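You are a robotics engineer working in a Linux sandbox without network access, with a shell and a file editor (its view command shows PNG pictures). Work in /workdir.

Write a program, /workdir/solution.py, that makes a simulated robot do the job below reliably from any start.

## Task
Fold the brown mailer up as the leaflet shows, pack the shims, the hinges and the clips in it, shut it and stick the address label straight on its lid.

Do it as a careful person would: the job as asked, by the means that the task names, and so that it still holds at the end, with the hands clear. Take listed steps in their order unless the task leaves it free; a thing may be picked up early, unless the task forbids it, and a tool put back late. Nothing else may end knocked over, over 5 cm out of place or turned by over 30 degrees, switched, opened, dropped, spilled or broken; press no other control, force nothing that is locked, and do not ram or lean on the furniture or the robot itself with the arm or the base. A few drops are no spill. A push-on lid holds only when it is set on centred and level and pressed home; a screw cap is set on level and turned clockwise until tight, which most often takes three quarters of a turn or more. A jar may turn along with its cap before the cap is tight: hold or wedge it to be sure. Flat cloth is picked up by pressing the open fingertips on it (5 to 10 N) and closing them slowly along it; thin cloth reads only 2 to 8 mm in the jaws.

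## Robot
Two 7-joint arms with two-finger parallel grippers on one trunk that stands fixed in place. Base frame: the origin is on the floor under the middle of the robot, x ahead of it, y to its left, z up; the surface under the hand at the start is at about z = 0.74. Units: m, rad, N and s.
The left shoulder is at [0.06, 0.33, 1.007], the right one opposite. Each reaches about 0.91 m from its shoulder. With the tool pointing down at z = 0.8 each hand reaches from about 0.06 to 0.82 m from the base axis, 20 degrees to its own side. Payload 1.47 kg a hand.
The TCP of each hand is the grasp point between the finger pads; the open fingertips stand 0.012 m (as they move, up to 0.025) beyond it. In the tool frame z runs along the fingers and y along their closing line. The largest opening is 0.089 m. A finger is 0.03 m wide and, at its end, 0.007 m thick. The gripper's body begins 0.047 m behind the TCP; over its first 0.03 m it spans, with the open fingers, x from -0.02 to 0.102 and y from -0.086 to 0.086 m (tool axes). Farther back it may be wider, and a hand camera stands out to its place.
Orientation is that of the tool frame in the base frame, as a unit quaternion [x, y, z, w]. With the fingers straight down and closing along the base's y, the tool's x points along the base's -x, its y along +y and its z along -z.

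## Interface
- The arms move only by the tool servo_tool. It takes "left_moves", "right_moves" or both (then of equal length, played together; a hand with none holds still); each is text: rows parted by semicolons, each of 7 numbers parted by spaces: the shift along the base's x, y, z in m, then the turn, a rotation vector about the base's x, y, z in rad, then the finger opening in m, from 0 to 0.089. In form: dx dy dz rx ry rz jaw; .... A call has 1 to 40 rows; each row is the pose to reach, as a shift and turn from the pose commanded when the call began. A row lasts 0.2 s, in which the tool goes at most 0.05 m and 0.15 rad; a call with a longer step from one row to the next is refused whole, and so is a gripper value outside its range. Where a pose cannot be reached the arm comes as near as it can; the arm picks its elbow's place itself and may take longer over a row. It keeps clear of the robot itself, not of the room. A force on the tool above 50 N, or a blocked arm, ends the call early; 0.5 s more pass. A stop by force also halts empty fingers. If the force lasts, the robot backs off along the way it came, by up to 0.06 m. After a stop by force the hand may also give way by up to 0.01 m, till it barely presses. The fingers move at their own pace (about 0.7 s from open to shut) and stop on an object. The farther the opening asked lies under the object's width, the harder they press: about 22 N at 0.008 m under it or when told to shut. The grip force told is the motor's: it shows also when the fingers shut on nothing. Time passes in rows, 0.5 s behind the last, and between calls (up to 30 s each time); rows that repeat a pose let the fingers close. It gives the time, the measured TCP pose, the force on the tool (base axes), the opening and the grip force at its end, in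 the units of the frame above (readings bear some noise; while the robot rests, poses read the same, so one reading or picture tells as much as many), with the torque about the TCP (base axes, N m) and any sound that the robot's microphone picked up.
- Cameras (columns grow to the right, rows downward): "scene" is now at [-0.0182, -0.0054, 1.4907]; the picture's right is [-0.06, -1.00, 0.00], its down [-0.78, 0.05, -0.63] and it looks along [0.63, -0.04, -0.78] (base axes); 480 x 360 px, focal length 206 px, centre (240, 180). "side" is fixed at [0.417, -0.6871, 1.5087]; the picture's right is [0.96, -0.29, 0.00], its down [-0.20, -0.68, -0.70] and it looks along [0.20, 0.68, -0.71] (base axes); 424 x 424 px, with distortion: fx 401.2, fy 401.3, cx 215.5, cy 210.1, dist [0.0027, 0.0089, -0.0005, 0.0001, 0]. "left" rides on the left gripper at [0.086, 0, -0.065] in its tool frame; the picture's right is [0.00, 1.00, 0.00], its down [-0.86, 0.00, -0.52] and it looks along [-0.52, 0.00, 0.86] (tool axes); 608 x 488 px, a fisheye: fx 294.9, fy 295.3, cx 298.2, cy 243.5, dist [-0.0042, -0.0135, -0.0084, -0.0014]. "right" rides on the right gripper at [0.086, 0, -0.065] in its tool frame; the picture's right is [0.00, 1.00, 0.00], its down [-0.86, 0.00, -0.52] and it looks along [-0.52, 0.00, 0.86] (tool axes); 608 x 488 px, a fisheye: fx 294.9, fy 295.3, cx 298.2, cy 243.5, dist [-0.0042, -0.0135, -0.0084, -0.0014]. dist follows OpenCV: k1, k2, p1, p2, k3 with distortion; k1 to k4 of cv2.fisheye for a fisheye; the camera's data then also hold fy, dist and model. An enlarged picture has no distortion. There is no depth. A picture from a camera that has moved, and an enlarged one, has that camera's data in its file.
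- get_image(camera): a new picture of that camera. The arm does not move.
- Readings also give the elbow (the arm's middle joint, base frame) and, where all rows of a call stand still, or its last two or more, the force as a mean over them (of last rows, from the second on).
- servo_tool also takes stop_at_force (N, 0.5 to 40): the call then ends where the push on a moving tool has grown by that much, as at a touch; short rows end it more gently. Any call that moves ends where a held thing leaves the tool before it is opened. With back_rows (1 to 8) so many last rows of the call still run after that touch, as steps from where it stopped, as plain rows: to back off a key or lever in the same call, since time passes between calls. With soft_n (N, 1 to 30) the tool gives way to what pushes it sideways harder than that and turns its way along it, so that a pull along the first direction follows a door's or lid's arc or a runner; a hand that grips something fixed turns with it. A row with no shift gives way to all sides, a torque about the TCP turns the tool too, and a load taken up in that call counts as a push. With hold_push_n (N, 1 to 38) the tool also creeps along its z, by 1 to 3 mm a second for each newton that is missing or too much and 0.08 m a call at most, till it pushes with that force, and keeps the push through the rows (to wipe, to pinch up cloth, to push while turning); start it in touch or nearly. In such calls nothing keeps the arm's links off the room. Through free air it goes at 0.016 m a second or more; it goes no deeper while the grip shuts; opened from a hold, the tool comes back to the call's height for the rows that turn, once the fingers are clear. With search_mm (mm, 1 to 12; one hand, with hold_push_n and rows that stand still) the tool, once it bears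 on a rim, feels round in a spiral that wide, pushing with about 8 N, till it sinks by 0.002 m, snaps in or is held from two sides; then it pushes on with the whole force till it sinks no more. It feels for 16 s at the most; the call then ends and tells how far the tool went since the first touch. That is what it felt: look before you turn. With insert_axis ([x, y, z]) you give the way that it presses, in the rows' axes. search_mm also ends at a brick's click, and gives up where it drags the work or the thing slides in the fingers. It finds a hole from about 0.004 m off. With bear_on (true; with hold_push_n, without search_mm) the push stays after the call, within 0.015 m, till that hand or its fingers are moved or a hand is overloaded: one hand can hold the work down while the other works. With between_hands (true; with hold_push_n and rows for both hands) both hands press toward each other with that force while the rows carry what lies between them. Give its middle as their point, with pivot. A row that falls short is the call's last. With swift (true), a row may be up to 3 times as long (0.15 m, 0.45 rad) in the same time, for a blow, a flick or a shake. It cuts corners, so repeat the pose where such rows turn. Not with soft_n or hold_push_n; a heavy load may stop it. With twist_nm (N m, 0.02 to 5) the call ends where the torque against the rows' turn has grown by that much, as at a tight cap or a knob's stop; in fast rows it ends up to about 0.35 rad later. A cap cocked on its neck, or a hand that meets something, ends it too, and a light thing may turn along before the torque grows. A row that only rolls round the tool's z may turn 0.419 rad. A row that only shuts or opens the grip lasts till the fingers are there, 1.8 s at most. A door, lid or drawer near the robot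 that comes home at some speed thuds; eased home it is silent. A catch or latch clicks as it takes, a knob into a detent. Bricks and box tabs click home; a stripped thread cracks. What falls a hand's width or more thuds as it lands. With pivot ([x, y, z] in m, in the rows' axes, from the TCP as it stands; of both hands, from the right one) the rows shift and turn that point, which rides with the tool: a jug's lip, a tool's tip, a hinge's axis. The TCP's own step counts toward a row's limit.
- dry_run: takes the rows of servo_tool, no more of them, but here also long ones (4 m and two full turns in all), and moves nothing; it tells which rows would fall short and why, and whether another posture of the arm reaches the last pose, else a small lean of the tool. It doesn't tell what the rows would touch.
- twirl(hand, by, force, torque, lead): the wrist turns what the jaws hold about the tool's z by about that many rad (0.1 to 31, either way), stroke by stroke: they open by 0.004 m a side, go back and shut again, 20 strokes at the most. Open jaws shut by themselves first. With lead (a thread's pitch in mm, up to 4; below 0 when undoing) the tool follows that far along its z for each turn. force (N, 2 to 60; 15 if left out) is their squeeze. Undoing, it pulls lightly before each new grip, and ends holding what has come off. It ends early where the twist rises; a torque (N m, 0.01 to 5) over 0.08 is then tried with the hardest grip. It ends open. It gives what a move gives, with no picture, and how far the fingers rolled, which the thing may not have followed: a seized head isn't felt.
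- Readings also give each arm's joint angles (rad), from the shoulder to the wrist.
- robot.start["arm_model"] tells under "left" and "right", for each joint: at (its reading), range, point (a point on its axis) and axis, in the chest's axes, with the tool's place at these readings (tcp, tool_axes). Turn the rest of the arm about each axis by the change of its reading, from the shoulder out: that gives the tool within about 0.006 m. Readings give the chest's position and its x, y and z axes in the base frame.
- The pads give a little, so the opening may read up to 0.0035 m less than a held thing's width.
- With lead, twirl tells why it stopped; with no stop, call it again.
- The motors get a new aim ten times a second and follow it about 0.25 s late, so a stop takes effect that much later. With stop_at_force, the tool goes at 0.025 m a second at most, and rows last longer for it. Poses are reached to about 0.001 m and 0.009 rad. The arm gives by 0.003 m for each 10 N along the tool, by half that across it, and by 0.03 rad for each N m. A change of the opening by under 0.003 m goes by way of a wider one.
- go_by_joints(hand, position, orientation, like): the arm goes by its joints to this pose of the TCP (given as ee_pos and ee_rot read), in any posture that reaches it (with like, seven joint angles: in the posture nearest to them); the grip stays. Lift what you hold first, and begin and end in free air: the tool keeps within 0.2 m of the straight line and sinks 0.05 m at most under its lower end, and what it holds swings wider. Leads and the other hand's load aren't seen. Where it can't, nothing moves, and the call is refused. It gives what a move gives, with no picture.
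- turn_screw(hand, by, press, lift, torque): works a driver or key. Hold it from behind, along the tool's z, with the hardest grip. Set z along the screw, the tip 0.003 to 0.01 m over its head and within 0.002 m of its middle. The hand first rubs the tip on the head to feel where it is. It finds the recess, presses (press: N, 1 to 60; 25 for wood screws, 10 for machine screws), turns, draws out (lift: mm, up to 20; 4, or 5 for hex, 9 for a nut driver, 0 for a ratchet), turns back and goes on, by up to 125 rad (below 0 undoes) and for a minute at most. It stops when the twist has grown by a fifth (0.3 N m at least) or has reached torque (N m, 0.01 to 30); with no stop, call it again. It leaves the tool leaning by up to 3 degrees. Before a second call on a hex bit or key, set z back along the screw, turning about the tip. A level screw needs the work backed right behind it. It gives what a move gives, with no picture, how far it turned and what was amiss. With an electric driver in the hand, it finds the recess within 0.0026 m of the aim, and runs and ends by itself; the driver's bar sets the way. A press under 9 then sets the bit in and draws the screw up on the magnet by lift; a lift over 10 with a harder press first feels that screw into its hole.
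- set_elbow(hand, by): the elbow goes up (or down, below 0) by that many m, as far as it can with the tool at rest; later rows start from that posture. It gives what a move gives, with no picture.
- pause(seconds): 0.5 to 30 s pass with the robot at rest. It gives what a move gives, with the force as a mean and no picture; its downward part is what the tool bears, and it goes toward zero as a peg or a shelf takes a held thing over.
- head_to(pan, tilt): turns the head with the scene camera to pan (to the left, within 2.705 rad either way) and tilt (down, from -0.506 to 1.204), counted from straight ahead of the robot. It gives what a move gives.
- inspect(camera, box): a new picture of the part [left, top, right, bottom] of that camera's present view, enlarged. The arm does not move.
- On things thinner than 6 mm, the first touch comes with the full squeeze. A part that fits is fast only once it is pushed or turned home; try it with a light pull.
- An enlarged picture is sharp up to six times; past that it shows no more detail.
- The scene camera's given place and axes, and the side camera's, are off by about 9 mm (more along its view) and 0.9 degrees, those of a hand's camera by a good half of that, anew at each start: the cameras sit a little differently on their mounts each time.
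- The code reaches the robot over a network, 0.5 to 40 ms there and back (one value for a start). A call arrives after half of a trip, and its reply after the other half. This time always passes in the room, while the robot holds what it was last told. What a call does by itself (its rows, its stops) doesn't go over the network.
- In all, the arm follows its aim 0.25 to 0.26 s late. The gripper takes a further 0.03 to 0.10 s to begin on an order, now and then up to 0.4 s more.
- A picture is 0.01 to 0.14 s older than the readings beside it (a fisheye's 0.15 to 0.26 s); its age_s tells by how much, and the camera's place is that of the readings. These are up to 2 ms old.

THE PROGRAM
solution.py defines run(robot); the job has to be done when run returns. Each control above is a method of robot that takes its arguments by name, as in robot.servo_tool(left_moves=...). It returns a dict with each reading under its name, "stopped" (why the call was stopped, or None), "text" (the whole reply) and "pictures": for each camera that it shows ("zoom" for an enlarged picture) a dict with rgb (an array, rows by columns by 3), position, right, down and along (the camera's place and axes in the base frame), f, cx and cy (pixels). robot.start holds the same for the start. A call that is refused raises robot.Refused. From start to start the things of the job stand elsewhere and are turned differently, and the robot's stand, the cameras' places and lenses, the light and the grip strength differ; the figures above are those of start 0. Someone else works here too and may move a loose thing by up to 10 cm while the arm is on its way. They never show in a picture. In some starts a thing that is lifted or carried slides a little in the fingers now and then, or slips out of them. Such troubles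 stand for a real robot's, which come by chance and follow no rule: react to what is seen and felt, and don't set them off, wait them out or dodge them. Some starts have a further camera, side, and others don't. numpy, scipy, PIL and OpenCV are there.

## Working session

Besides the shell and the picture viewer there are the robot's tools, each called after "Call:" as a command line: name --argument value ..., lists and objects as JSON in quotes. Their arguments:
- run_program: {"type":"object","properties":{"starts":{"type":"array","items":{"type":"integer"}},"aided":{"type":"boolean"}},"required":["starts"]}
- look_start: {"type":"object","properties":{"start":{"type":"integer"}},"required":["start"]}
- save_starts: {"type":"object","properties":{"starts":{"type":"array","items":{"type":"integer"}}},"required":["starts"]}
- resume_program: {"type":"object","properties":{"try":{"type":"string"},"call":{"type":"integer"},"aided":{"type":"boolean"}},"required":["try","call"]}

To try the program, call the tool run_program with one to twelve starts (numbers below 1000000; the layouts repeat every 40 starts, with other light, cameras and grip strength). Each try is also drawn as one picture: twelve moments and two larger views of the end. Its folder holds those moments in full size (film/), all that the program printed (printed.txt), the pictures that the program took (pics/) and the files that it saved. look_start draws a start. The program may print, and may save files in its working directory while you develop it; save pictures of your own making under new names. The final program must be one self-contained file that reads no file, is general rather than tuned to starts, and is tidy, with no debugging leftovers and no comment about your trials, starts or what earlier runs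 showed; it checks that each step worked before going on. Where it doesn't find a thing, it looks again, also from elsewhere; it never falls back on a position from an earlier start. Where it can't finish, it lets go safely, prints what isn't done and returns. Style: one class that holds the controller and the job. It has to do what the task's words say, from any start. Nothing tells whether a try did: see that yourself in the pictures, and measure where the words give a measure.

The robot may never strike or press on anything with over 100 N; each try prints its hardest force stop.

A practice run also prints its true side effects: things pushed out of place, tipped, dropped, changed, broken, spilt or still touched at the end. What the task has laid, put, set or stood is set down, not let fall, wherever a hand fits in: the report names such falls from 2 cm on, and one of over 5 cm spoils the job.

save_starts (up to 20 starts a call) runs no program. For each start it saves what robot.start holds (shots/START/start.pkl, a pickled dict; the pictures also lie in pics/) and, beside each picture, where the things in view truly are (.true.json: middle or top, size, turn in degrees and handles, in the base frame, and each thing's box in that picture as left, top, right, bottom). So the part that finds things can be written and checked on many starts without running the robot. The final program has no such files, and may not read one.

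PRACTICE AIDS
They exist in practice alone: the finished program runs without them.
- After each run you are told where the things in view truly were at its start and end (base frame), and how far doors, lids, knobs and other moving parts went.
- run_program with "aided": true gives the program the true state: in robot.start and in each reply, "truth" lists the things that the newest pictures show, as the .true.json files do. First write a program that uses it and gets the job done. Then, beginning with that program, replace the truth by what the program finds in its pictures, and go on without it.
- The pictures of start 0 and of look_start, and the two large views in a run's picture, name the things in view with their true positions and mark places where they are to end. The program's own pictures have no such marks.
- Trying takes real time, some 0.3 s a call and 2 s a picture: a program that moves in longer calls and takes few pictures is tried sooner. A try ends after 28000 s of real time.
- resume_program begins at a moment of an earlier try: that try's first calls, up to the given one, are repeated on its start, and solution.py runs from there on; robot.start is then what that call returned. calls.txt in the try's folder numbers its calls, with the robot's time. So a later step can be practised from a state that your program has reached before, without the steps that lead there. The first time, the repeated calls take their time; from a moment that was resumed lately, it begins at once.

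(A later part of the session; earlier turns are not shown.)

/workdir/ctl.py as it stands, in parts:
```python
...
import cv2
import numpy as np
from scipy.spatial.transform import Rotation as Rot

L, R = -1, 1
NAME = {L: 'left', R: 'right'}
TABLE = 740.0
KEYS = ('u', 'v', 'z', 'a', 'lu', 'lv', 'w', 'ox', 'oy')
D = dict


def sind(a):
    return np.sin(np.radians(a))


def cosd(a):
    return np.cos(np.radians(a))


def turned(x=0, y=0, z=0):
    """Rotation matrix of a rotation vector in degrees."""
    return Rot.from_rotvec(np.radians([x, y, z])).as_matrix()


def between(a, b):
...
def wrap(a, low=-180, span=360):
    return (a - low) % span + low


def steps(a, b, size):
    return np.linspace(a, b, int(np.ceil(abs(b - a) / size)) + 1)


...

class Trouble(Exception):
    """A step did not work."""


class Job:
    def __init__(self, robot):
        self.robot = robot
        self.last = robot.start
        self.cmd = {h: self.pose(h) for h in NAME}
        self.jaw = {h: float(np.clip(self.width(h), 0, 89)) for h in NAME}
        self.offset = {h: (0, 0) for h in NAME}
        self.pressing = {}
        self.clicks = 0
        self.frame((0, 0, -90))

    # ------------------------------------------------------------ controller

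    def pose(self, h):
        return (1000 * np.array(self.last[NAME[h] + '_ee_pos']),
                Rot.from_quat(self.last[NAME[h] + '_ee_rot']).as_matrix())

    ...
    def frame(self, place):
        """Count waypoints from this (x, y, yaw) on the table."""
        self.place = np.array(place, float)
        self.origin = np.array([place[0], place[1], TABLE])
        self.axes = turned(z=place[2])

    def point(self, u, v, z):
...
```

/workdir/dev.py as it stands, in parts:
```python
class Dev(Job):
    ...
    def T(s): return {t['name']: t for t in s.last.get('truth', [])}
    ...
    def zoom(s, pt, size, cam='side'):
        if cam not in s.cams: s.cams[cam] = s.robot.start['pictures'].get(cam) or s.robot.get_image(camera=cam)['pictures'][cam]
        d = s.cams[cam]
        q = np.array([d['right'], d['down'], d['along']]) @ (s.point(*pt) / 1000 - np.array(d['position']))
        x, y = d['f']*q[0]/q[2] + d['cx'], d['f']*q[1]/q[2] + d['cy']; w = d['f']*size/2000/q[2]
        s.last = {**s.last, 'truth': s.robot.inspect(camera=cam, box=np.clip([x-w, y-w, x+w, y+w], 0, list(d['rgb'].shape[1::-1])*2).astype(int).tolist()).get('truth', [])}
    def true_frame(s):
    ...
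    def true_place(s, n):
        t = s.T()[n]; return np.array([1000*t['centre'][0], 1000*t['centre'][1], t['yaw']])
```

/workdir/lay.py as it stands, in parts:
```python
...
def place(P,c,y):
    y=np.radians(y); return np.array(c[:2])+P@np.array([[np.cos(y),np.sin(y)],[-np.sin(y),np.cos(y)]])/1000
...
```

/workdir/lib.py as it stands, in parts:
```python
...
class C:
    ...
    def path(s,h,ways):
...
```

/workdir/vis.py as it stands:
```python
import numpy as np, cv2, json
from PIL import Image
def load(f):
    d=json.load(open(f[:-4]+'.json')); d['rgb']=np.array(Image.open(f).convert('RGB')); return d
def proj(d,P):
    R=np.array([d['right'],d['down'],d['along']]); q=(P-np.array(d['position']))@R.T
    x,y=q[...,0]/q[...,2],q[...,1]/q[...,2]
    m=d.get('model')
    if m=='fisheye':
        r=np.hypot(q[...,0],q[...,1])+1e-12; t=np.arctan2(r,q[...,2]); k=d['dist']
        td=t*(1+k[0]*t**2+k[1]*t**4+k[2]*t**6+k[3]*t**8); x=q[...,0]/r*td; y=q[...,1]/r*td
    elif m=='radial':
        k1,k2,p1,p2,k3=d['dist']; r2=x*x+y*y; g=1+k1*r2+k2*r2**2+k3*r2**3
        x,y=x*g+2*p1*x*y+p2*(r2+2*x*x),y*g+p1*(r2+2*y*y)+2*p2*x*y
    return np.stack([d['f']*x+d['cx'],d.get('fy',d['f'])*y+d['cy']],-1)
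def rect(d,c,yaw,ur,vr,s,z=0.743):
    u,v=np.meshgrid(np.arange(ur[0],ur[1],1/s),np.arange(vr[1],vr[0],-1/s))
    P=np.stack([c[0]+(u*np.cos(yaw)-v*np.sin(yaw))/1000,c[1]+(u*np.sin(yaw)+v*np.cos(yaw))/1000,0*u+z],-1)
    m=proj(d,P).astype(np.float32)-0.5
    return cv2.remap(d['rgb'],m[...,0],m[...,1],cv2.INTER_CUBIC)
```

View /workdir/tmp/m.png

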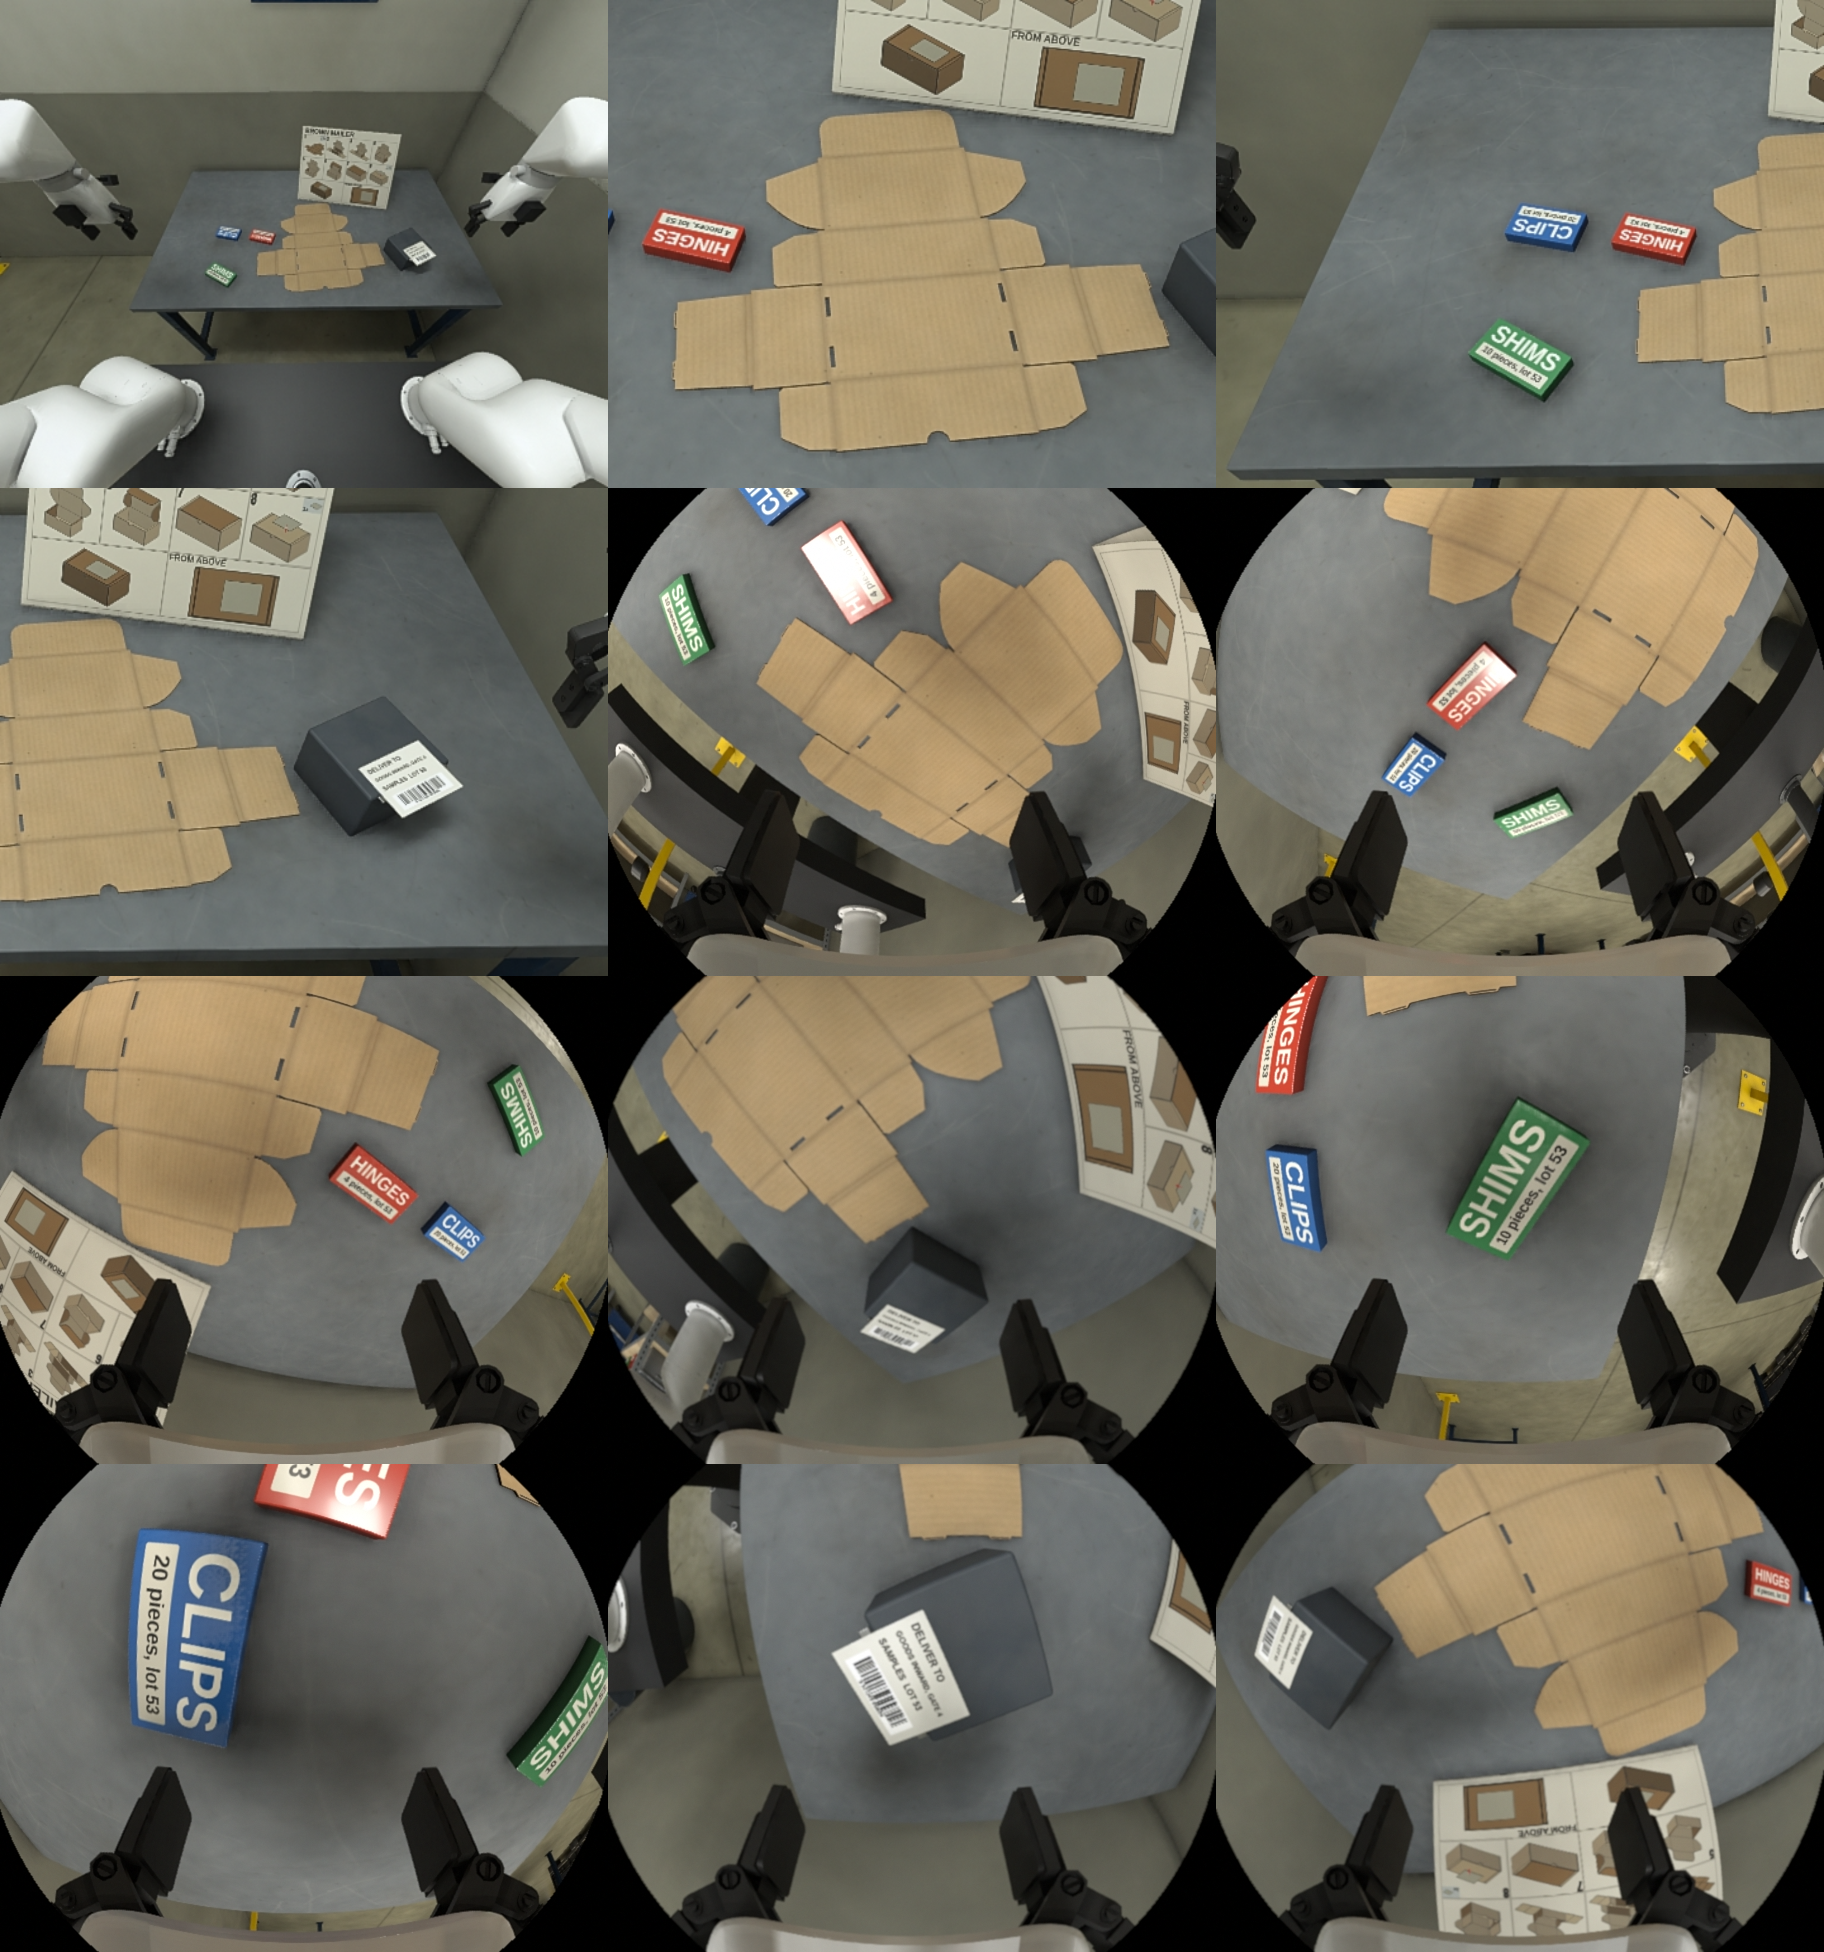

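```bash
cd /workdir && cat > tmp/col.py <<'EOF'
import pickle,numpy as np,cv2,sys
sys.path.insert(0,'.')
from vis import proj
from lay import place
def samp(d,P):
    m=proj(d,P); h,w=d['rgb'].shape[:2]
    ok=(m[:,0]>2)&(m[:,0]<w-2)&(m[:,1]>2)&(m[:,1]<h*(0.6 if d.get('model') else 1)-2)
    c=d['rgb'][m[ok,1].astype(int),m[ok,0].astype(int)].astype(float); return c[c.max(1)>15]
def grid(t,a,b,z):
    u,v=np.meshgrid(np.linspace(-a,a,15),np.linspace(-b,b,15)); P=place(np.stack([u.ravel(),v.ravel()],1),t['centre'],t['yaw']); return np.c_[P,np.full(len(P),z)]
ch=lambda c: np.stack([np.log((c[:,0]+4)/(c[:,1]+4)),np.log((c[:,2]+4)/(c[:,1]+4))],1)
for n in (9,12,16,24,29,35,37):
    D=pickle.load(open(f'data/{n}.pkl','rb')); T=D['T']
    for k in ('zleft','left0','left2','leftnear','right0','rightnear'):
        d=D[k]; c=samp(d,grid(dict(centre=[.62,-.05],yaw=0),200,480,.74)); x=ch(c); keep=x[:,0]-x[:,1]<np.quantile(x[:,0]-x[:,1],.5); tab=np.median(c[keep],0); t=ch(tab[None])[0]
        s='%d %-9s tab %s %s'%(n,k,tab.astype(int),t.round(2))
        for name,a,b,z in (('brown mailer',80,45,.743),('shims',50,24,.756),('hinges',45,22,.756),('clips',42,22,.756),('address label',40,30,.815)):
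            c=samp(d,grid(T[name],a,b,z))
            if len(c)>60:
                x=ch(c)-t; m=np.linalg.norm(x,axis=1); sel=m>=np.quantile(m,.6) if name[0] in 'shc' else m>=0
                s+=' |%s %.2f %.2f %.1f'%(name[0],*np.median(x[sel],0),np.median(c[sel].max(1))/tab.max())
        if n in (9,16,37) or k in('zleft','leftnear'): print(s)
EOF
python3 tmp/col.py
```

```text
9 zleft     tab [108 116 115] [-0.07 -0.01] |b 0.20 -0.29 1.6 |s -0.42 -0.36 1.2 |h 0.66 -0.12 1.5 |c -0.20 0.27 1.2
9 left0     tab [121 125 119] [-0.03 -0.05] |b 0.20 -0.28 1.5 |s -0.38 -0.31 1.3 |h 0.06 0.01 2.0 |c -0.35 0.40 1.6
9 left2     tab [102 105 101] [-0.02 -0.04] |b 0.20 -0.29 1.8 |s -0.46 -0.38 1.2 |h 0.84 -0.19 1.7 |c -0.42 0.41 1.5
9 leftnear  tab [109 112 109] [-0.02 -0.03] |s -0.54 -0.43 0.9 |h 1.00 -0.27 1.9 |c -0.49 0.44 1.5 |a -0.09 -0.18 1.4
9 right0    tab [82 85 84] [-0.03 -0.01] |b 0.19 -0.29 2.0 |a 0.03 -0.05 2.3
9 rightnear tab [ 97 102 102] [-0.05  0.  ] |a 0.05 -0.04 2.0
12 zleft     tab [123 133 134] [-0.08  0.01] |b 0.20 -0.28 1.5 |s -0.32 -0.29 1.2 |h 0.82 -0.18 1.4 |c -0.39 0.38 1.4
12 leftnear  tab [130 136 132] [-0.04 -0.03] |s -0.30 -0.27 1.2 |h 0.88 -0.20 1.6 |a -0.29 -0.25 1.2
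16 zleft     tab [109 103  94] [ 0.05 -0.09] |s -0.49 -0.43 1.2 |h 1.02 -0.32 0.7 |c -0.49 0.44 1.1
16 left0     tab [109 105  96] [ 0.04 -0.09] |b 0.19 -0.32 1.5 |s -0.28 -0.26 1.3
16 left2     tab [110 106  96] [ 0.03 -0.1 ] |b 0.19 -0.30 1.5 |s -0.31 -0.28 1.3
16 leftnear  tab [126 121 109] [ 0.04 -0.1 ] |s -0.37 -0.30 0.9 |h 0.72 -0.17 1.5 |a 0.00 0.00 0.8
16 right0    tab [124 118 109] [ 0.05 -0.08] |b 0.18 -0.31 1.4 |h 0.65 -0.19 1.5 |a 0.03 -0.07 1.4
16 rightnear tab [104  99  91] [ 0.05 -0.08] |c 0.19 -0.30 1.6 |a 0.02 -0.04 2.1
24 zleft     tab [121 117 106] [ 0.03 -0.09] |s -0.51 -0.45 1.0 |h 0.99 -0.36 1.4 |c -0.48 0.43 1.1
24 leftnear  tab [104 101  93] [ 0.03 -0.08] |s -0.33 -0.29 1.2 |a -0.37 -0.31 1.2
29 zleft     tab [127 133 132] [-0.04 -0.  ] |b 0.19 -0.28 1.5 |s -0.40 -0.33 1.2 |h 0.91 -0.18 1.4 |c -0.33 0.37 1.4
29 leftnear  tab [120 124 120] [-0.03 -0.03] |s -0.18 -0.16 1.2 |h 0.63 -0.12 1.6 |a -0.01 -0.07 1.1
35 zleft     tab [143 149 149] [-0.04  0.  ] |s -0.52 -0.40 1.2 |h 1.01 -0.26 1.2 |c -0.52 0.43 1.1
35 leftnear  tab [117 124 121] [-0.06 -0.03] |s -0.32 -0.28 1.2 |c -0.34 0.36 1.5 |a 0.00 -0.04 1.9
37 zleft     tab [102 116 125] [-0.12  0.07] |s -0.48 -0.37 1.1 |h 0.97 -0.22 1.1 |c -0.35 0.37 1.3
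37 left0     tab [ 93  98 104] [-0.05  0.06] |b 0.20 -0.31 1.3 |s -0.17 -0.17 1.5
37 left2     tab [ 93  98 103] [-0.05  0.05] |b 0.20 -0.30 1.3 |s -0.31 -0.27 1.3
37 leftnear  tab [ 96 103 108] [-0.06  0.05] |s -0.39 -0.32 1.0 |h 0.67 -0.14 1.5 |c -0.35 0.40 1.5 |a 0.01 0.01 0.9
37 right0    tab [ 91  98 102] [-0.07  0.04] |b 0.21 -0.30 1.4 |h 0.95 -0.20 0.7 |a 0.05 -0.07 1.6
37 rightnear tab [81 88 92] [-0.08  0.04] |a 0.06 -0.07 1.9
```

```bash
cd /workdir && python3 - <<'EOF'
s=open('ctl.py').read()
s=s.replace("import numpy as np\n","import numpy as np\nfrom scipy.optimize import least_squares\n")
s=s.replace("D = dict\n",'''D = dict

# Outline of the flat blank, anticlockwise: u runs along the box, v toward its lid, from the middle of its floor.
HALF = [(12, -127.3), (94.8, -127.3), (94.8, -125.3), (121, -124), (145, -110), (145, -62), (145, -56.6), (170.2, -56.6), (177, -53), (247.8, -53),
        (247.8, 53), (177, 53), (170.2, 56.6), (145, 56.6), (145, 62), (145, 110), (121, 124), (94.8, 125.3), (97, 131), (107, 134.5), (117, 141),
        (149.5, 176), (149.5, 206.5), (87, 228.5), (82.5, 235.2), (82.5, 279), (79.5, 290), (71.5, 298), (60.5, 300.8)]
BLANK = np.array(HALF + [(-u, v) for u, v in HALF[::-1]])
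PACKETS = ('clips', 'hinges', 'shims')
# Length, width, and the heights of foot and top over the table.
SIZE = D(blank=(0, 0, 0, 3), box=(199.6, 114, 0, 75), label=(90, 70, 75, 75.5),
         clips=(95, 52, 0, 16), hinges=(100, 50, 0, 16), shims=(110, 54, 0, 16))
# log(red / green) and log(blue / green), counted from the grey of the table.
HUE = D(blank=(0.19, -0.29), box=(0.19, -0.29), clips=(-0.25, 0.27), hinges=(0.45, -0.1), shims=(-0.25, -0.22))
CELL = 4
GRID = np.stack(np.meshgrid(np.arange(160, 1160, CELL), np.arange(-1000, 1000, CELL), indexing='ij'), -1).astype(float)
''')
s=s.replace('''class Trouble(Exception):''','''def oblong(length, width):
    return np.array([(-1, -1), (1, -1), (1, 1), (-1, 1)]) * (length / 2, width / 2)


def outline(thing):
    return BLANK if thing == 'blank' else oblong(*SIZE[thing][:2])


def placed(points, place):
    """Points (u, v) of something that lies at (x, y, yaw), in the base frame."""
    return np.asarray(points) @ turned(z=place[2])[:2, :2].T + place[:2]


def standing(place):
    """Origin and axes of something that stands on the table at (x, y, yaw)."""
    return np.array([place[0], place[1], TABLE]), turned(z=place[2])


def drawn(polygons, shape=GRID.shape[:2], corner=GRID[0, 0]):
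    """The cells of the table's map that these polygons cover."""
    cells = np.zeros(shape, np.uint8)
    for polygon in polygons:
        cv2.fillPoly(cells, [np.int32(np.round((polygon - corner)[:, ::-1] / CELL * 16))], 1, shift=4)
    return cells


def grown(cells, by):
    return cv2.dilate(np.uint8(cells), cv2.getStructuringElement(cv2.MORPH_ELLIPSE, (2 * round(by / CELL) + 1,) * 2))


def sampled(image, pixels, outside=np.nan):
    pixels = np.float32(pixels - 0.5)
    return cv2.remap(image, pixels[..., 0], pixels[..., 1], cv2.INTER_LINEAR, borderValue=(outside,) * 3)


class Trouble(Exception):''')
s=s.replace("        self.clicks = 0\n        self.frame","        self.clicks = 0\n        self.mount = {camera: np.zeros(6) for camera in ('scene', *NAME.values())}\n        self.grey = {}\n        self.frame")
s=s.replace("""        self.origin = np.array([place[0], place[1], TABLE])
        self.axes = turned(z=place[2])
""","""        self.origin, self.axes = standing(place)
""")
open('ctl.py','w').write(s)
EOF
cat > see.py <<'EOF'
    # ------------------------------------------------------------ pictures

    def project(self, picture, points):
        """The pixels at which a picture shows these points of the base frame."""
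        mount = self.mount[picture['camera']]
        axes = np.array([picture['right'], picture['down'], picture['along']])
        q = ((points - 1000 * np.array(picture['position'])) @ axes.T - mount[:3]) @ turned(*mount[3:])
        if picture.get('model') == 'fisheye':
            r = np.hypot(q[..., :1], q[..., 1:2]) + 1e-9
            t = np.arctan2(r, q[..., 2:])
            flat = q[..., :2] / r * t * np.polyval([*picture['dist'][::-1], 1], np.minimum(t, 1.2) ** 2)
        else:
            flat = q[..., :2] / np.maximum(q[..., 2:], 1)
        return flat * [picture['f'], picture.get('fy', picture['f'])] + [picture['cx'], picture['cy']]

    def from_above(self, picture, image, z, outside=np.nan):
        """An image laid onto the table's map, at height z."""
        return sampled(image, self.project(picture, np.dstack([GRID, np.full(GRID.shape[:2], TABLE + z)])), outside)

    def develop(self, picture, camera):
        """Add each pixel's hue and whiteness. A camera's first picture of table and card gives its colour cast."""
        picture = D(picture, camera=camera)
        light = np.log(np.float32(picture['rgb']) + 4)
        if camera not in self.grey:
            seen = self.from_above(picture, light, 0)[(abs(GRID - (620, -50)) < (200, 480)).all(-1)]
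            seen = seen[seen.min(1) > np.log(50)]
            warm = seen[:, 0] - seen[:, 2]
            grey = np.median(seen[warm < np.quantile(warm, 0.4)], 0)
            self.grey[camera] = grey + np.median(seen[warm > np.quantile(warm, 0.88), 0]) - grey[0]
        light -= self.grey[camera]
        picture['hue'] = light[..., ::2] - light[..., 1:2]
        picture['white'] = np.clip((np.exp(light.min(-1)) - 0.65) / 0.3, 0, 1)
        picture['lit'] = picture['rgb'].max(-1) > 22
        return picture

    def likeness(self, picture, thing):
        """How much each pixel looks like the thing, from 0 to 1. Print and glare on it count as part of it."""
        if thing == 'label':
            like = picture['white']
        else:
            r, b = HUE[thing]
            like = np.clip((picture['hue'] @ (r, b) - 1.3 * abs(picture['hue'] @ (b, -r))) / (r * r + b * b), 0, 1) * picture['lit']
        if thing in PACKETS:
            like = np.maximum(like, 0.7 * picture['white'])
        if thing in (*PACKETS, 'label'):
            rims = cv2.findContours(np.uint8(like > 0.5), cv2.RETR_EXTERNAL, cv2.CHAIN_APPROX_SIMPLE)[0]
            inside = cv2.erode(cv2.drawContours(np.zeros(like.shape, np.uint8), rims, -1, 1, -1), np.ones((3, 3)))
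            like = np.maximum(like, 0.7 * inside)
        return np.float32(like)

    def search(self, picture, thing, near=None):
        """The place at which the thing's outline best covers its colour, anywhere or within reach of a place."""
        like = self.from_above(picture, self.likeness(picture, thing), SIZE[thing][3] - 3 * (thing in PACKETS), 0.4) - 0.4
        n = int(np.linalg.norm(outline(thing), axis=1).max() / CELL) + 7
        like = np.pad(like, n)
        middle, reach = ((650, 0), (420, 850)) if near is None else (near[:2], 150)
        allowed = (abs(GRID - middle) < reach).all(-1)
        best = -np.inf, None
        for yaw in range(-180, 180 if thing == 'blank' else 0, 5):
            shape = drawn([placed(outline(thing), np.array([0, 0, yaw]))], (2 * n + 1,) * 2, -n * CELL)
            score = cv2.matchTemplate(like, np.float32(2.0 * shape - grown(shape, 20)), cv2.TM_CCORR) * allowed
            if score.max() > best[0]:
                best = score.max(), np.array([*GRID[np.unravel_index(score.argmax(), score.shape)], yaw])
        return best[1]

    def rim(self, picture, thing, pose):
        """Points along the thing's silhouette, in its own frame, and the way that it runs at each."""
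        flat, (low, high) = outline(thing), SIZE[thing][2:]
        if thing == 'blank':
            eye = pose[1].T @ (1000 * np.array(picture['position']) - pose[0])
            sides = [(a, b, low if (b - a) @ (eye[1] - a[1], a[0] - eye[0]) < 0 else high) for a, b in zip(flat, np.roll(flat, -1, 0))]
            sides = [(np.append(a, z), np.append(b, z)) for a, b, z in sides]
        else:
            corners = np.array([(*p, z) for p in flat for z in (low, high)])
            seen = (corners @ pose[1].T + pose[0] - 1000 * np.array(picture['position']))
            seen = seen @ np.array([picture['right'], picture['down'], picture['along']]).T
            hull = corners[cv2.convexHull(np.float32(seen[:, :2] / seen[:, 2:]), clockwise=True, returnPoints=False)[:, 0]]
            sides = zip(hull, np.roll(hull, -1, 0))
        points = [(a + (b - a) * s / length, (b - a) / length) for a, b in sides for length in [np.linalg.norm(b - a)]
                  if length > 9 for s in steps(4, length - 4, 4)]
        return np.array(points).transpose(1, 0, 2)

    def edges(self, picture, thing, pose, reach, part=None):
        """For points on the silhouette, the nearest edge within so many pixels: points, pixels, normals, share found."""
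        points, ways = self.rim(picture, thing, pose)
        if part:
            points, ways = points[part(*points.T)], ways[part(*points.T)]
        pixels, ahead = (self.project(picture, p @ pose[1].T + pose[0]) for p in (points, points + ways))
        normals = (ahead - pixels)[:, ::-1] * (-1, 1)
        normals /= np.linalg.norm(normals, axis=1, keepdims=True)
        shifts = np.arange(-reach - 3, reach + 3.1, 0.5)
        if thing not in picture:
            picture[thing] = self.likeness(picture, thing)
        line = sampled(picture[thing], pixels[:, None] + shifts[:, None] * normals[:, None])
        windows = np.lib.stride_tricks.sliding_window_view(line, 13, 1)
        inner, outer = windows[..., :3].mean(-1), windows[..., -3:].mean(-1)
        step = np.nan_to_num(windows[..., :6].mean(-1) - windows[..., 7:].mean(-1), nan=-1)
        best = np.arange(len(points)), (step - 0.1 * abs(shifts[6:-6]) / reach).argmax(1)
        inner, outer, step = inner[best], outer[best], step[best]
        good = (step > 0.3) & (inner > 0.55) & (outer < 0.35)
        shift = shifts[6:-6][best[1]] + 6.5 * ((windows[best].mean(1) - outer) / np.maximum(inner - outer, 0.1) - 0.5) - 0.3
        return points[good], (pixels + shift[:, None] * normals)[good], normals[good], good.mean()

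    def misses(self, picture, edges, pose):
        points, pixels, normals, _ = edges
        return ((self.project(picture, points @ pose[1].T + pose[0]) - pixels) * normals).sum(1)

    def fit(self, picture, thing, guess, part=None, posed=standing, reach=(12, 6, 3, 1.5)):
        """Move the guess until the silhouette lies on the picture's edges; also tells the share of it that does."""
        for pixels in reach:
            edges = self.edges(picture, thing, posed(guess), pixels, part)
            guess = least_squares(lambda x: np.append(self.misses(picture, edges, posed(x)), 0.05 * (x - guess)),
                                  guess, loss='cauchy', f_scale=pixels / 3, x_scale='jac').x
        return guess, edges[3]

    def calibrate(self, pictures, near):
        """Find how the cameras truly sit on their mounts, from pictures of the flat blank."""
        places = [self.fit(p, 'blank', self.search(p, 'blank', near))[0] for p in pictures]
        x = np.concatenate([places[0], *self.mount.values()])
        doubt = np.concatenate([[100] * 3] + [np.repeat([6, 0.6] if c == 'scene' else [3.5, 0.35], 3) for c in self.mount])
        for reach in (6, 3, 1.5):
            edges = [self.edges(p, 'blank', standing(at), reach) for p, at in zip(pictures, places)]
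            def misses(x):
                self.mount.update(zip(self.mount, x[3:].reshape(-1, 6)))
                return np.concatenate([self.misses(p, e, standing(x)) for p, e in zip(pictures, edges)])
            for loss in ('linear', 'cauchy')[reach < 6:]:
                x = least_squares(lambda x: np.append(misses(x), np.repeat(x[3:] / doubt[3:], 4)), x, loss=loss, f_scale=reach / 2, x_scale=doubt).x
            error = np.median(abs(misses(x)))
            places = [x[:3]] * len(pictures)
        return x[:3], error, [e[3] for e in edges]

EOF
cat > tmp/t1.py <<'EOF'
import pickle,sys,time
exec(open('ctl.py').read()+open('see.py').read()+open('dev.py').read())
st=pickle.load(open('shots/0/start.pkl','rb'))
class Rb: start=st
np.set_printoptions(precision=1,suppress=True,linewidth=200)
def setup(n,show=True):
    Dt=pickle.load(open(f'data/{n}.pkl','rb')); s=Dev(Rb); s.last={'truth':list(Dt['T'].values())}; s.true_frame(); tr=s.place.copy()
    P={k:s.develop(v,'left' if k[:4]=='left' else 'right' if k[:5]=='right' else 'scene') for k,v in Dt.items() if k!='T'}
    t=time.time(); c=s.search(P['scene'],'blank'); t1=time.time()-t
    x,err,sh=s.calibrate([P[k] for k in ('zblank','left0','left1','left2','right0','right1','right2')],c)
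    d=x-tr; d[2]=wrap(d[2])
    if show: print(n,'coarse',c-tr,'fine',d.round(2).tolist(),'err %.2f'%err,np.round(sh,2).tolist(),'t %.1f %.1f'%(t1,time.time()-t),*s.mount.values())
    return s,P,x,Dt
if __name__=='__main__':
  for n in map(int,sys.argv[1:]):
    s,P,x,Dt=setup(n); o=''
    for name,tn,ks in (('shims','shims',('zleft','leftnear')),('hinges','hinges',('zleft',)),('clips','clips',('zleft','leftlow')),('label','address label',('zright','rightnear'))):
        for k in ks:
            s.last={'truth':Dt[k]['truth']}
            if tn not in s.T(): continue
            tr=s.true_place(tn); c=s.search(P[k],name,None if k[0]=='z' else tr); f,sh=s.fit(P[k],name,c); d=f-tr; d[2]=wrap(d[2],-90,180)
            o+=' %s/%s %s %.2f'%(name[:2],k[:1]+k[-1],d,sh)
    print('    ',o)
EOF
python3 tmp/t1.py 9 12 16 24 29 35 37
```

```text
9 coarse [-16.    8.4  -0.2] fine [0.56, -0.66, -0.19] err 0.24 [0.99, 0.89, 0.58, 0.77, 0.95, 0.59, 0.75] t 0.4 3.8 [4.  3.6 6.4 1.  0.3 0.5] [ 1.  -0.3  1.9 -0.1  0.2 -0.2] [  2.5 -10.2  -7.5  -0.7  -0.4  -0.3]
      sh/zt [ 1.5 -1.2  0. ] 1.00 sh/lr [ 0.4 -0.2 -0.1] 1.00 hi/zt [ 1.2 -0.8 -0.5] 1.00 cl/zt [ 1.7 -0.9 -0.1] 1.00 cl/lw [-0.2 -0.5 -0.1] 1.00 la/zt [ 0.1 -0.1  0.5] 0.97 la/rr [ 0.2 -0.5  0.2] 0.97
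12 coarse [-21.  -5.   2.] fine [-0.72, -0.74, -0.06] err 0.21 [0.9, 0.89, 0.54, 0.78, 0.91, 0.52, 0.76] t 0.8 4.6 [ -1.5 -13.1 -10.2   0.1  -0.3   0.3] [ 2.7  4.1  2.4 -0.2  0.1  0.4] [ 6.9  1.4  3.2 -0.1 -0.2  0.4]
      sh/zt [1.7 1.  0.4] 1.00 sh/lr [-0.1  0.1  0.5] 1.00 hi/zt [2.1 1.4 0.1] 1.00 cl/zt [ 1.5  0.5 -0.1] 1.00 cl/lw [ 0.1  0.4 -0.3] 0.93 la/zt [ 0.4 -1.5 -0.3] 1.00 la/rr [-1.  -0.2 -0.4] 0.97
16 coarse [ 3.8 -2.  -0.4] fine [-0.27, 0.79, 0.15] err 0.44 [0.8, 0.88, 0.53, 0.83, 0.97, 0.56, 0.83] t 0.5 4.2 [ 1.8 10.3 21.6  0.4 -0.  -0.7] [ 2.1  2.6  2.   0.4 -0.  -0.2] [-4.7 -0.4  2.   0.2  0.   0.5]
      sh/zt [-0.2 -0.2  0.1] 1.00 sh/lr [-0.7  0.1 -0. ] 1.00 hi/zt [1.8 0.9 0.1] 1.00 cl/zt [ 0.4  0.5 -0.2] 1.00 cl/lw [-2.1  0.5  0.1] 0.96 la/zt [-0.8  1.9 -0.2] 1.00 la/rr [-0.3  1.5  0.2] 0.97
24 coarse [ 9. -3.  2.] fine [0.44, 0.17, 0.68] err 0.33 [0.91, 0.84, 0.47, 0.8, 0.93, 0.59, 0.79] t 0.4 4.1 [ 8.5  5.9 -2.9 -0.1 -0.6  0.4] [-1.2  1.9 -4.4 -0.4  0.   0.2] [-1.4  4.  -2.4 -0.  -0.   0.2]
      sh/zt [0.3 0.6 0.3] 1.00 sh/lr [-0.   0.3  0.2] 1.00 hi/zt [-0.1  1.  -0.3] 1.00 cl/zt [1.  2.3 0.9] 1.00 cl/lw [-0.6  1.3  0.3] 0.93 la/zt [0.6 0.6 0.4] 1.00 la/rr [0.3 0.5 0.4] 0.97
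29 coarse [26.  -9.6  1.4] fine [-0.04, 0.08, -0.04] err 0.39 [0.89, 0.83, 0.44, 0.75, 0.86, 0.53, 0.8] t 0.4 4.5 [ -5.3   8.2 -18.5  -0.6  -0.1   0.7] [ 4.1  2.8 -3.7 -0.4 -0.5  0.1] [ 4.2  3.4  0.1  0.2 -0.4  0.1]
      sh/zt [ 1.  -0.3 -0.2] 1.00 sh/lr [ 0.5 -0.2  0.1] 0.99 hi/zt [ 1.4 -0.2  0.7] 1.00 cl/zt [ 1.6 -1.4  0.1] 1.00 cl/lw [-0.7 -0.3  0. ] 0.95 la/zt [-0.2  1.1  0.4] 0.97 la/rr [0.2 0.5 0.2] 0.97
35 coarse [ 19.  -11.9  -2.2] fine [0.3, 0.62, 0.07] err 0.30 [0.91, 0.84, 0.5, 0.78, 0.87, 0.49, 0.79] t 0.3 4.0 [-3.5  5.4  2.4 -0.5 -0.5 -0.1] [  3.7   5.9 -12.9   0.1  -0.8   0. ] [ 0.8 -1.8  1.7  0.1 -0.3 -0.2]
      sh/zt [ 0.3  0.4 -0.3] 1.00 sh/lr [-0.1  0.4 -0.4] 0.95 hi/zt [2.1 0.8 0.9] 1.00 cl/zt [1.9 0.7 0.4] 1.00 cl/lw [1.2 0.8 0.9] 0.87 la/zt [249.3 586.3 -87.1] 0.50 la/rr [0.2 0.5 0.2] 0.97
37 coarse [ 1. 10. -1.] fine [1.45, -0.33, -0.51] err 0.36 [0.91, 0.91, 0.48, 0.84, 0.89, 0.54, 0.82] t 0.3 4.5 [2.  6.2 3.2 0.4 0.7 0.9] [-0.5  1.9 -3.1 -0.  -0.5 -0.1] [4.9 1.3 5.1 0.2 0.  0.5]
      sh/zt [3.4 0.3 0. ] 1.00 sh/lr [ 1.5 -0.  -0.2] 1.00 hi/zt [4.8 0.5 0.3] 1.00 cl/zt [ 4.1  0.7 -0.5] 1.00 cl/lw [ 1.1 -0.3 -0.6] 0.97 la/zt [ 0.1  0.3 -0.1] 1.00 la/rr [ 0.2 -0.6 -0.3] 0.97
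```

```bash
cd /workdir && cat > tmp/t2.py <<'EOF'
import sys; sys.argv=sys.argv[:1]
exec(open('tmp/t1.py').read())
from collections import defaultdict
acc=defaultdict(list); 
for n in (9,12,16,24,29,35,37):
    s,P,x,Dt=setup(n,False); o=[]
    for k in ('zblank','left0','left1','left2','right0','right1','right2'):
        p=P[k]; pose=standing(x); e=s.edges(p,'blank',pose,3); m=-s.misses(p,e,pose)
        pts,ways=s.rim(p,'blank',pose); idx={tuple(a):w for a,w in zip(pts,ways)}
        W=np.array([idx[tuple(a)] for a in e[0]]); N=np.c_[W[:,1],-W[:,0],0*W[:,0]]
        sc=((s.project(p,(e[0]+N)@pose[1].T+pose[0])-s.project(p,e[0]@pose[1].T+pose[0]))*e[2]).sum(1)
        o.append('%.2f/%.2f'%(np.median(m[e[0][:,2]==0]),np.median(m[e[0][:,2]>0])))
        for a,v,c in zip(e[0],m/sc,sc):
            if c>0.55: acc[(round(abs(a[0])),round(a[1]),)].append(v-np.median(m)/c)
    print(n,o)
import itertools
H=np.array([(0,-127.3)]+HALF+[(0,300.8)])
for a,b in zip(H,H[1:]):
    l=np.linalg.norm(b-a); r=[]
    for k,v in acc.items():
        t=(np.array(k)-a)@(b-a)/l; d=abs((k[0]-a[0])*(b-a)[1]-(k[1]-a[1])*(b-a)[0])/l
        if 0<t<l and d<1 and len(v)>5: r.append((t,np.median(v)))
    r.sort(); print(a,b,' '.join('%.1f'%v for t,v in r[::max(1,len(r)//10)]))
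s,P,x,Dt=setup(35,False); cv2.imwrite('tmp/m.png',np.hstack([P['scene']['rgb'],P['zright']['rgb']])[...,::-1])
EOF
python3 tmp/t2.py
```

```text
9 ['-0.12/-0.02', '0.21/0.18', '-0.24/0.16', '-0.12/0.01', '0.22/-0.08', '-0.08/0.23', '0.26/0.19']
12 ['-0.15/-0.03', '-0.10/-0.07', '-0.61/0.22', '-0.01/-0.15', '-0.38/-0.09', '-0.04/0.19', '-0.15/-0.10']
16 ['-0.23/0.06', '1.34/-0.09', '0.97/-0.12', '-0.13/0.01', '1.23/-0.09', '1.20/-0.16', '-0.23/-0.04']
24 ['-0.16/-0.04', '-0.28/-0.05', '-0.43/-0.12', '-0.28/-0.04', '0.74/-0.11', '1.44/-0.08', '-0.10/-0.02']
29 ['-0.30/-0.02', '-0.05/0.24', '-0.43/-0.19', '-0.04/-0.07', '-0.01/-0.02', '-0.37/-0.09', '-0.40/-0.08']
35 ['-0.42/0.02', '-0.12/-0.02', '-0.28/-0.12', '-0.11/-0.02', '-0.15/-0.04', '-0.15/-0.03', '-0.01/-0.09']
37 ['-0.18/-0.05', '1.71/-0.06', '0.82/-0.11', '-0.42/-0.06', '0.23/-0.08', '-0.19/0.17', '-0.57/0.10']
[   0.  -127.3] [  12.  -127.3] -7.2 -4.6
[  12.  -127.3] [  94.8 -127.3] -0.0 0.0 0.0 -0.0 0.0 -0.0 0.1 -0.0 0.0 0.0
[  94.8 -127.3] [  94.8 -125.3] 
[  94.8 -125.3] [ 121. -124.] -0.0 -0.1 -0.2 -0.2 -0.1 -0.3
[ 121. -124.] [ 145. -110.] -0.1 -0.1 -0.1 -0.0 -0.0 0.2
[ 145. -110.] [145. -62.] 0.9 1.0 1.1 1.1 1.1 1.0 1.1 1.0 0.9 1.0 1.0
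[145. -62.] [145.  -56.6] 
[145.  -56.6] [170.2 -56.6] 0.2 0.3 0.3 0.2 0.3 0.1
[170.2 -56.6] [177. -53.] 
[177. -53.] [247.8 -53. ] -0.5 -0.6 -0.6 -0.8 -1.0 -1.1 -1.2 -1.5 -1.6 -1.8 -2.0 -2.1 -2.3 -2.4 -2.6 -2.7 -2.9
[247.8 -53. ] [247.8  53. ] -0.9 -0.3 1.7 1.5 -0.3 -0.7 -0.8 -0.6 -0.7 1.5 1.7 1.2 -0.7
[247.8  53. ] [177.  53.] -3.1 -3.0 -2.7 -2.6 -2.4 -2.3 -2.2 -2.0 -1.8 -1.6 -1.4 -1.3 -1.1 -0.9 -0.7 -0.7 -0.6
[177.  53.] [170.2  56.6] 
[170.2  56.6] [145.   56.6] 0.1 0.3 0.3 0.2 0.4 0.2
[145.   56.6] [145.  62.] 
[145.  62.] [145. 110.] 1.1 1.2 1.1 1.1 1.1 1.1 1.1 1.1 1.1 1.1 1.1
[145. 110.] [121. 124.] 0.2 0.1 0.0 0.0 -0.1 -0.1
[121. 124.] [ 94.8 125.3] -0.2 -0.1 -0.1 -0.0 -0.0 0.0
[ 94.8 125.3] [ 97. 131.] 
[ 97. 131.] [107.  134.5] -0.7 -0.8
[107.  134.5] [117. 141.] -0.4 -0.3
[117. 141.] [149.5 176. ] 0.4 1.0 1.5 1.9 1.9 2.0 2.0 1.7 1.4 1.0 0.5
[149.5 176. ] [149.5 206.5] 0.3 0.3 0.3 0.2 0.2 0.1 0.2
[149.5 206.5] [ 87.  228.5] -0.0 0.0 -0.0 -0.0 0.0 0.0 0.1 0.2 0.3 0.3 0.3 0.4 0.4 0.4 0.4 0.4
[ 87.  228.5] [ 82.5 235.2] 
[ 82.5 235.2] [ 82.5 279. ] -0.2 -0.2 -0.2 -0.3 -0.2 -0.2 -0.3 -0.3 -0.3 -0.3
[ 82.5 279. ] [ 79.5 290. ] 0.0 0.3
[ 79.5 290. ] [ 71.5 298. ] 0.3 0.4
[ 71.5 298. ] [ 60.5 300.8] 0.2 0.4
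[ 60.5 300.8] [  0.  300.8] 0.1 0.2 0.4 0.4 0.3 0.4 0.2 0.1 0.1 0.1 0.1 0.0 0.1 0.1 0.1
```

View /workdir/tmp/m.png

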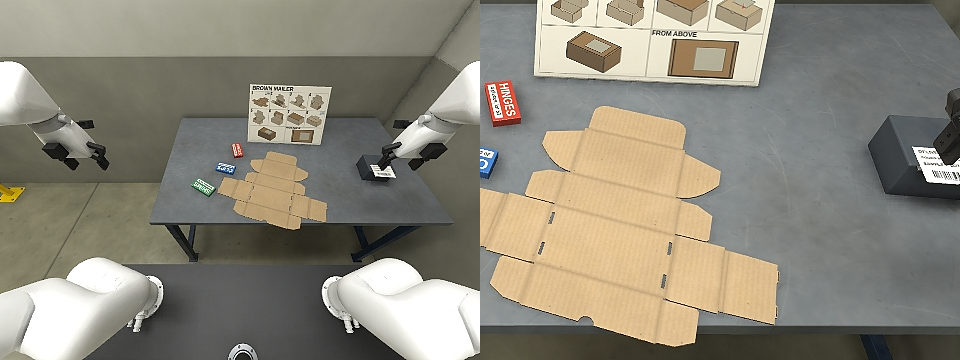

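```bash
cd /workdir && python3 - <<'EOF'
s=open('ctl.py').read()
a=s.index('HALF = ['); b=s.index('BLANK = ')
s=s[:a]+'''HALF = [(0, -117), (7.5, -120), (10.5, -127.3), (94.8, -127.3), (94.8, -125.3), (121, -123.8), (146, -109.5), (146, -56.8), (170.2, -56.8),
        (177, -52.6), (247.1, -50), (247.1, -39), (249.4, -37), (249.4, -21), (247.1, -19), (247.1, 19), (249.4, 21), (249.4, 37),
        (247.1, 39), (247.1, 50), (177, 52.6), (170.2, 56.8), (146, 56.8), (146, 109.5), (121, 123.8), (94.8, 125.3), (96, 131.5),
        (106.5, 135), (117, 141), (135, 157), (149.7, 176), (149.7, 206.5), (87, 229), (82.3, 235.2), (82.3, 279), (79.7, 290),
        (71.7, 298.3), (60.5, 301)]
'''+s[b:]
open('ctl.py','w').write(s)
EOF
cat > tmp/t3.py <<'EOF'
import sys; sys.argv=sys.argv[:1]
exec(open('tmp/t1.py').read())
ims=[]
for n in (9,12,16,24,29,35,37):
    s,P,x,Dt=setup(n); p=P['scene']
    rgb=s.from_above(p,p['rgb'],0,0); hue=s.from_above(p,cv2.blur(p['hue'],(3,3)),0,9); 
    lum=s.from_above(p,np.float32(np.exp(np.log(p['rgb']+4.)-s.grey['scene']).min(-1)),0,0)
    g=(np.abs(hue).max(-1)<0.06)&(lum>0.3)&(lum<0.85)
    im=np.hstack([rgb,np.dstack([g*255,np.clip(lum*255,0,255)*(lum>0.72),np.clip(128+hue[...,1]*800,0,255)]).astype(np.uint8)])
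    ims.append(np.hstack([rgb[::-1,::-1][:,30:-30],im[:,500:][::-1,::-1][:,30:-30]]))
ims.append(ims[0]*0)
cv2.imwrite('tmp/m.png',np.hstack([np.vstack(ims[:4]),np.vstack(ims[4:])])[...,::-1])
EOF
python3 tmp/t3.py | cut -c1-110
```

```text
9 coarse [-16.    8.4  -0.2] fine [0.5, -0.61, -0.2] err 0.10 [1.0, 0.91, 0.6, 0.77, 0.96, 0.6, 0.76] t 0.5 4.
12 coarse [-21.  -5.   2.] fine [-0.63, -0.68, -0.08] err 0.10 [0.94, 0.91, 0.57, 0.8, 0.92, 0.53, 0.78] t 0.3
16 coarse [ 3.8  2.  -0.4] fine [-0.18, 0.82, 0.16] err 0.13 [0.81, 0.91, 0.53, 0.83, 0.99, 0.56, 0.85] t 0.3 
24 coarse [13. -3.  2.] fine [0.32, 0.4, 0.56] err 0.13 [0.93, 0.84, 0.49, 0.82, 0.94, 0.58, 0.81] t 0.3 4.4 [
29 coarse [22.  -9.6  1.4] fine [-0.13, -0.05, 0.0] err 0.17 [0.9, 0.83, 0.44, 0.76, 0.87, 0.55, 0.81] t 0.4 4
35 coarse [15.  -7.9 -2.2] fine [0.23, 0.43, 0.12] err 0.12 [0.92, 0.82, 0.51, 0.79, 0.89, 0.49, 0.79] t 0.5 4
37 coarse [ 1. 10. -1.] fine [1.49, -0.3, -0.47] err 0.13 [0.92, 0.91, 0.48, 0.85, 0.91, 0.55, 0.83] t 0.3 4.0
```

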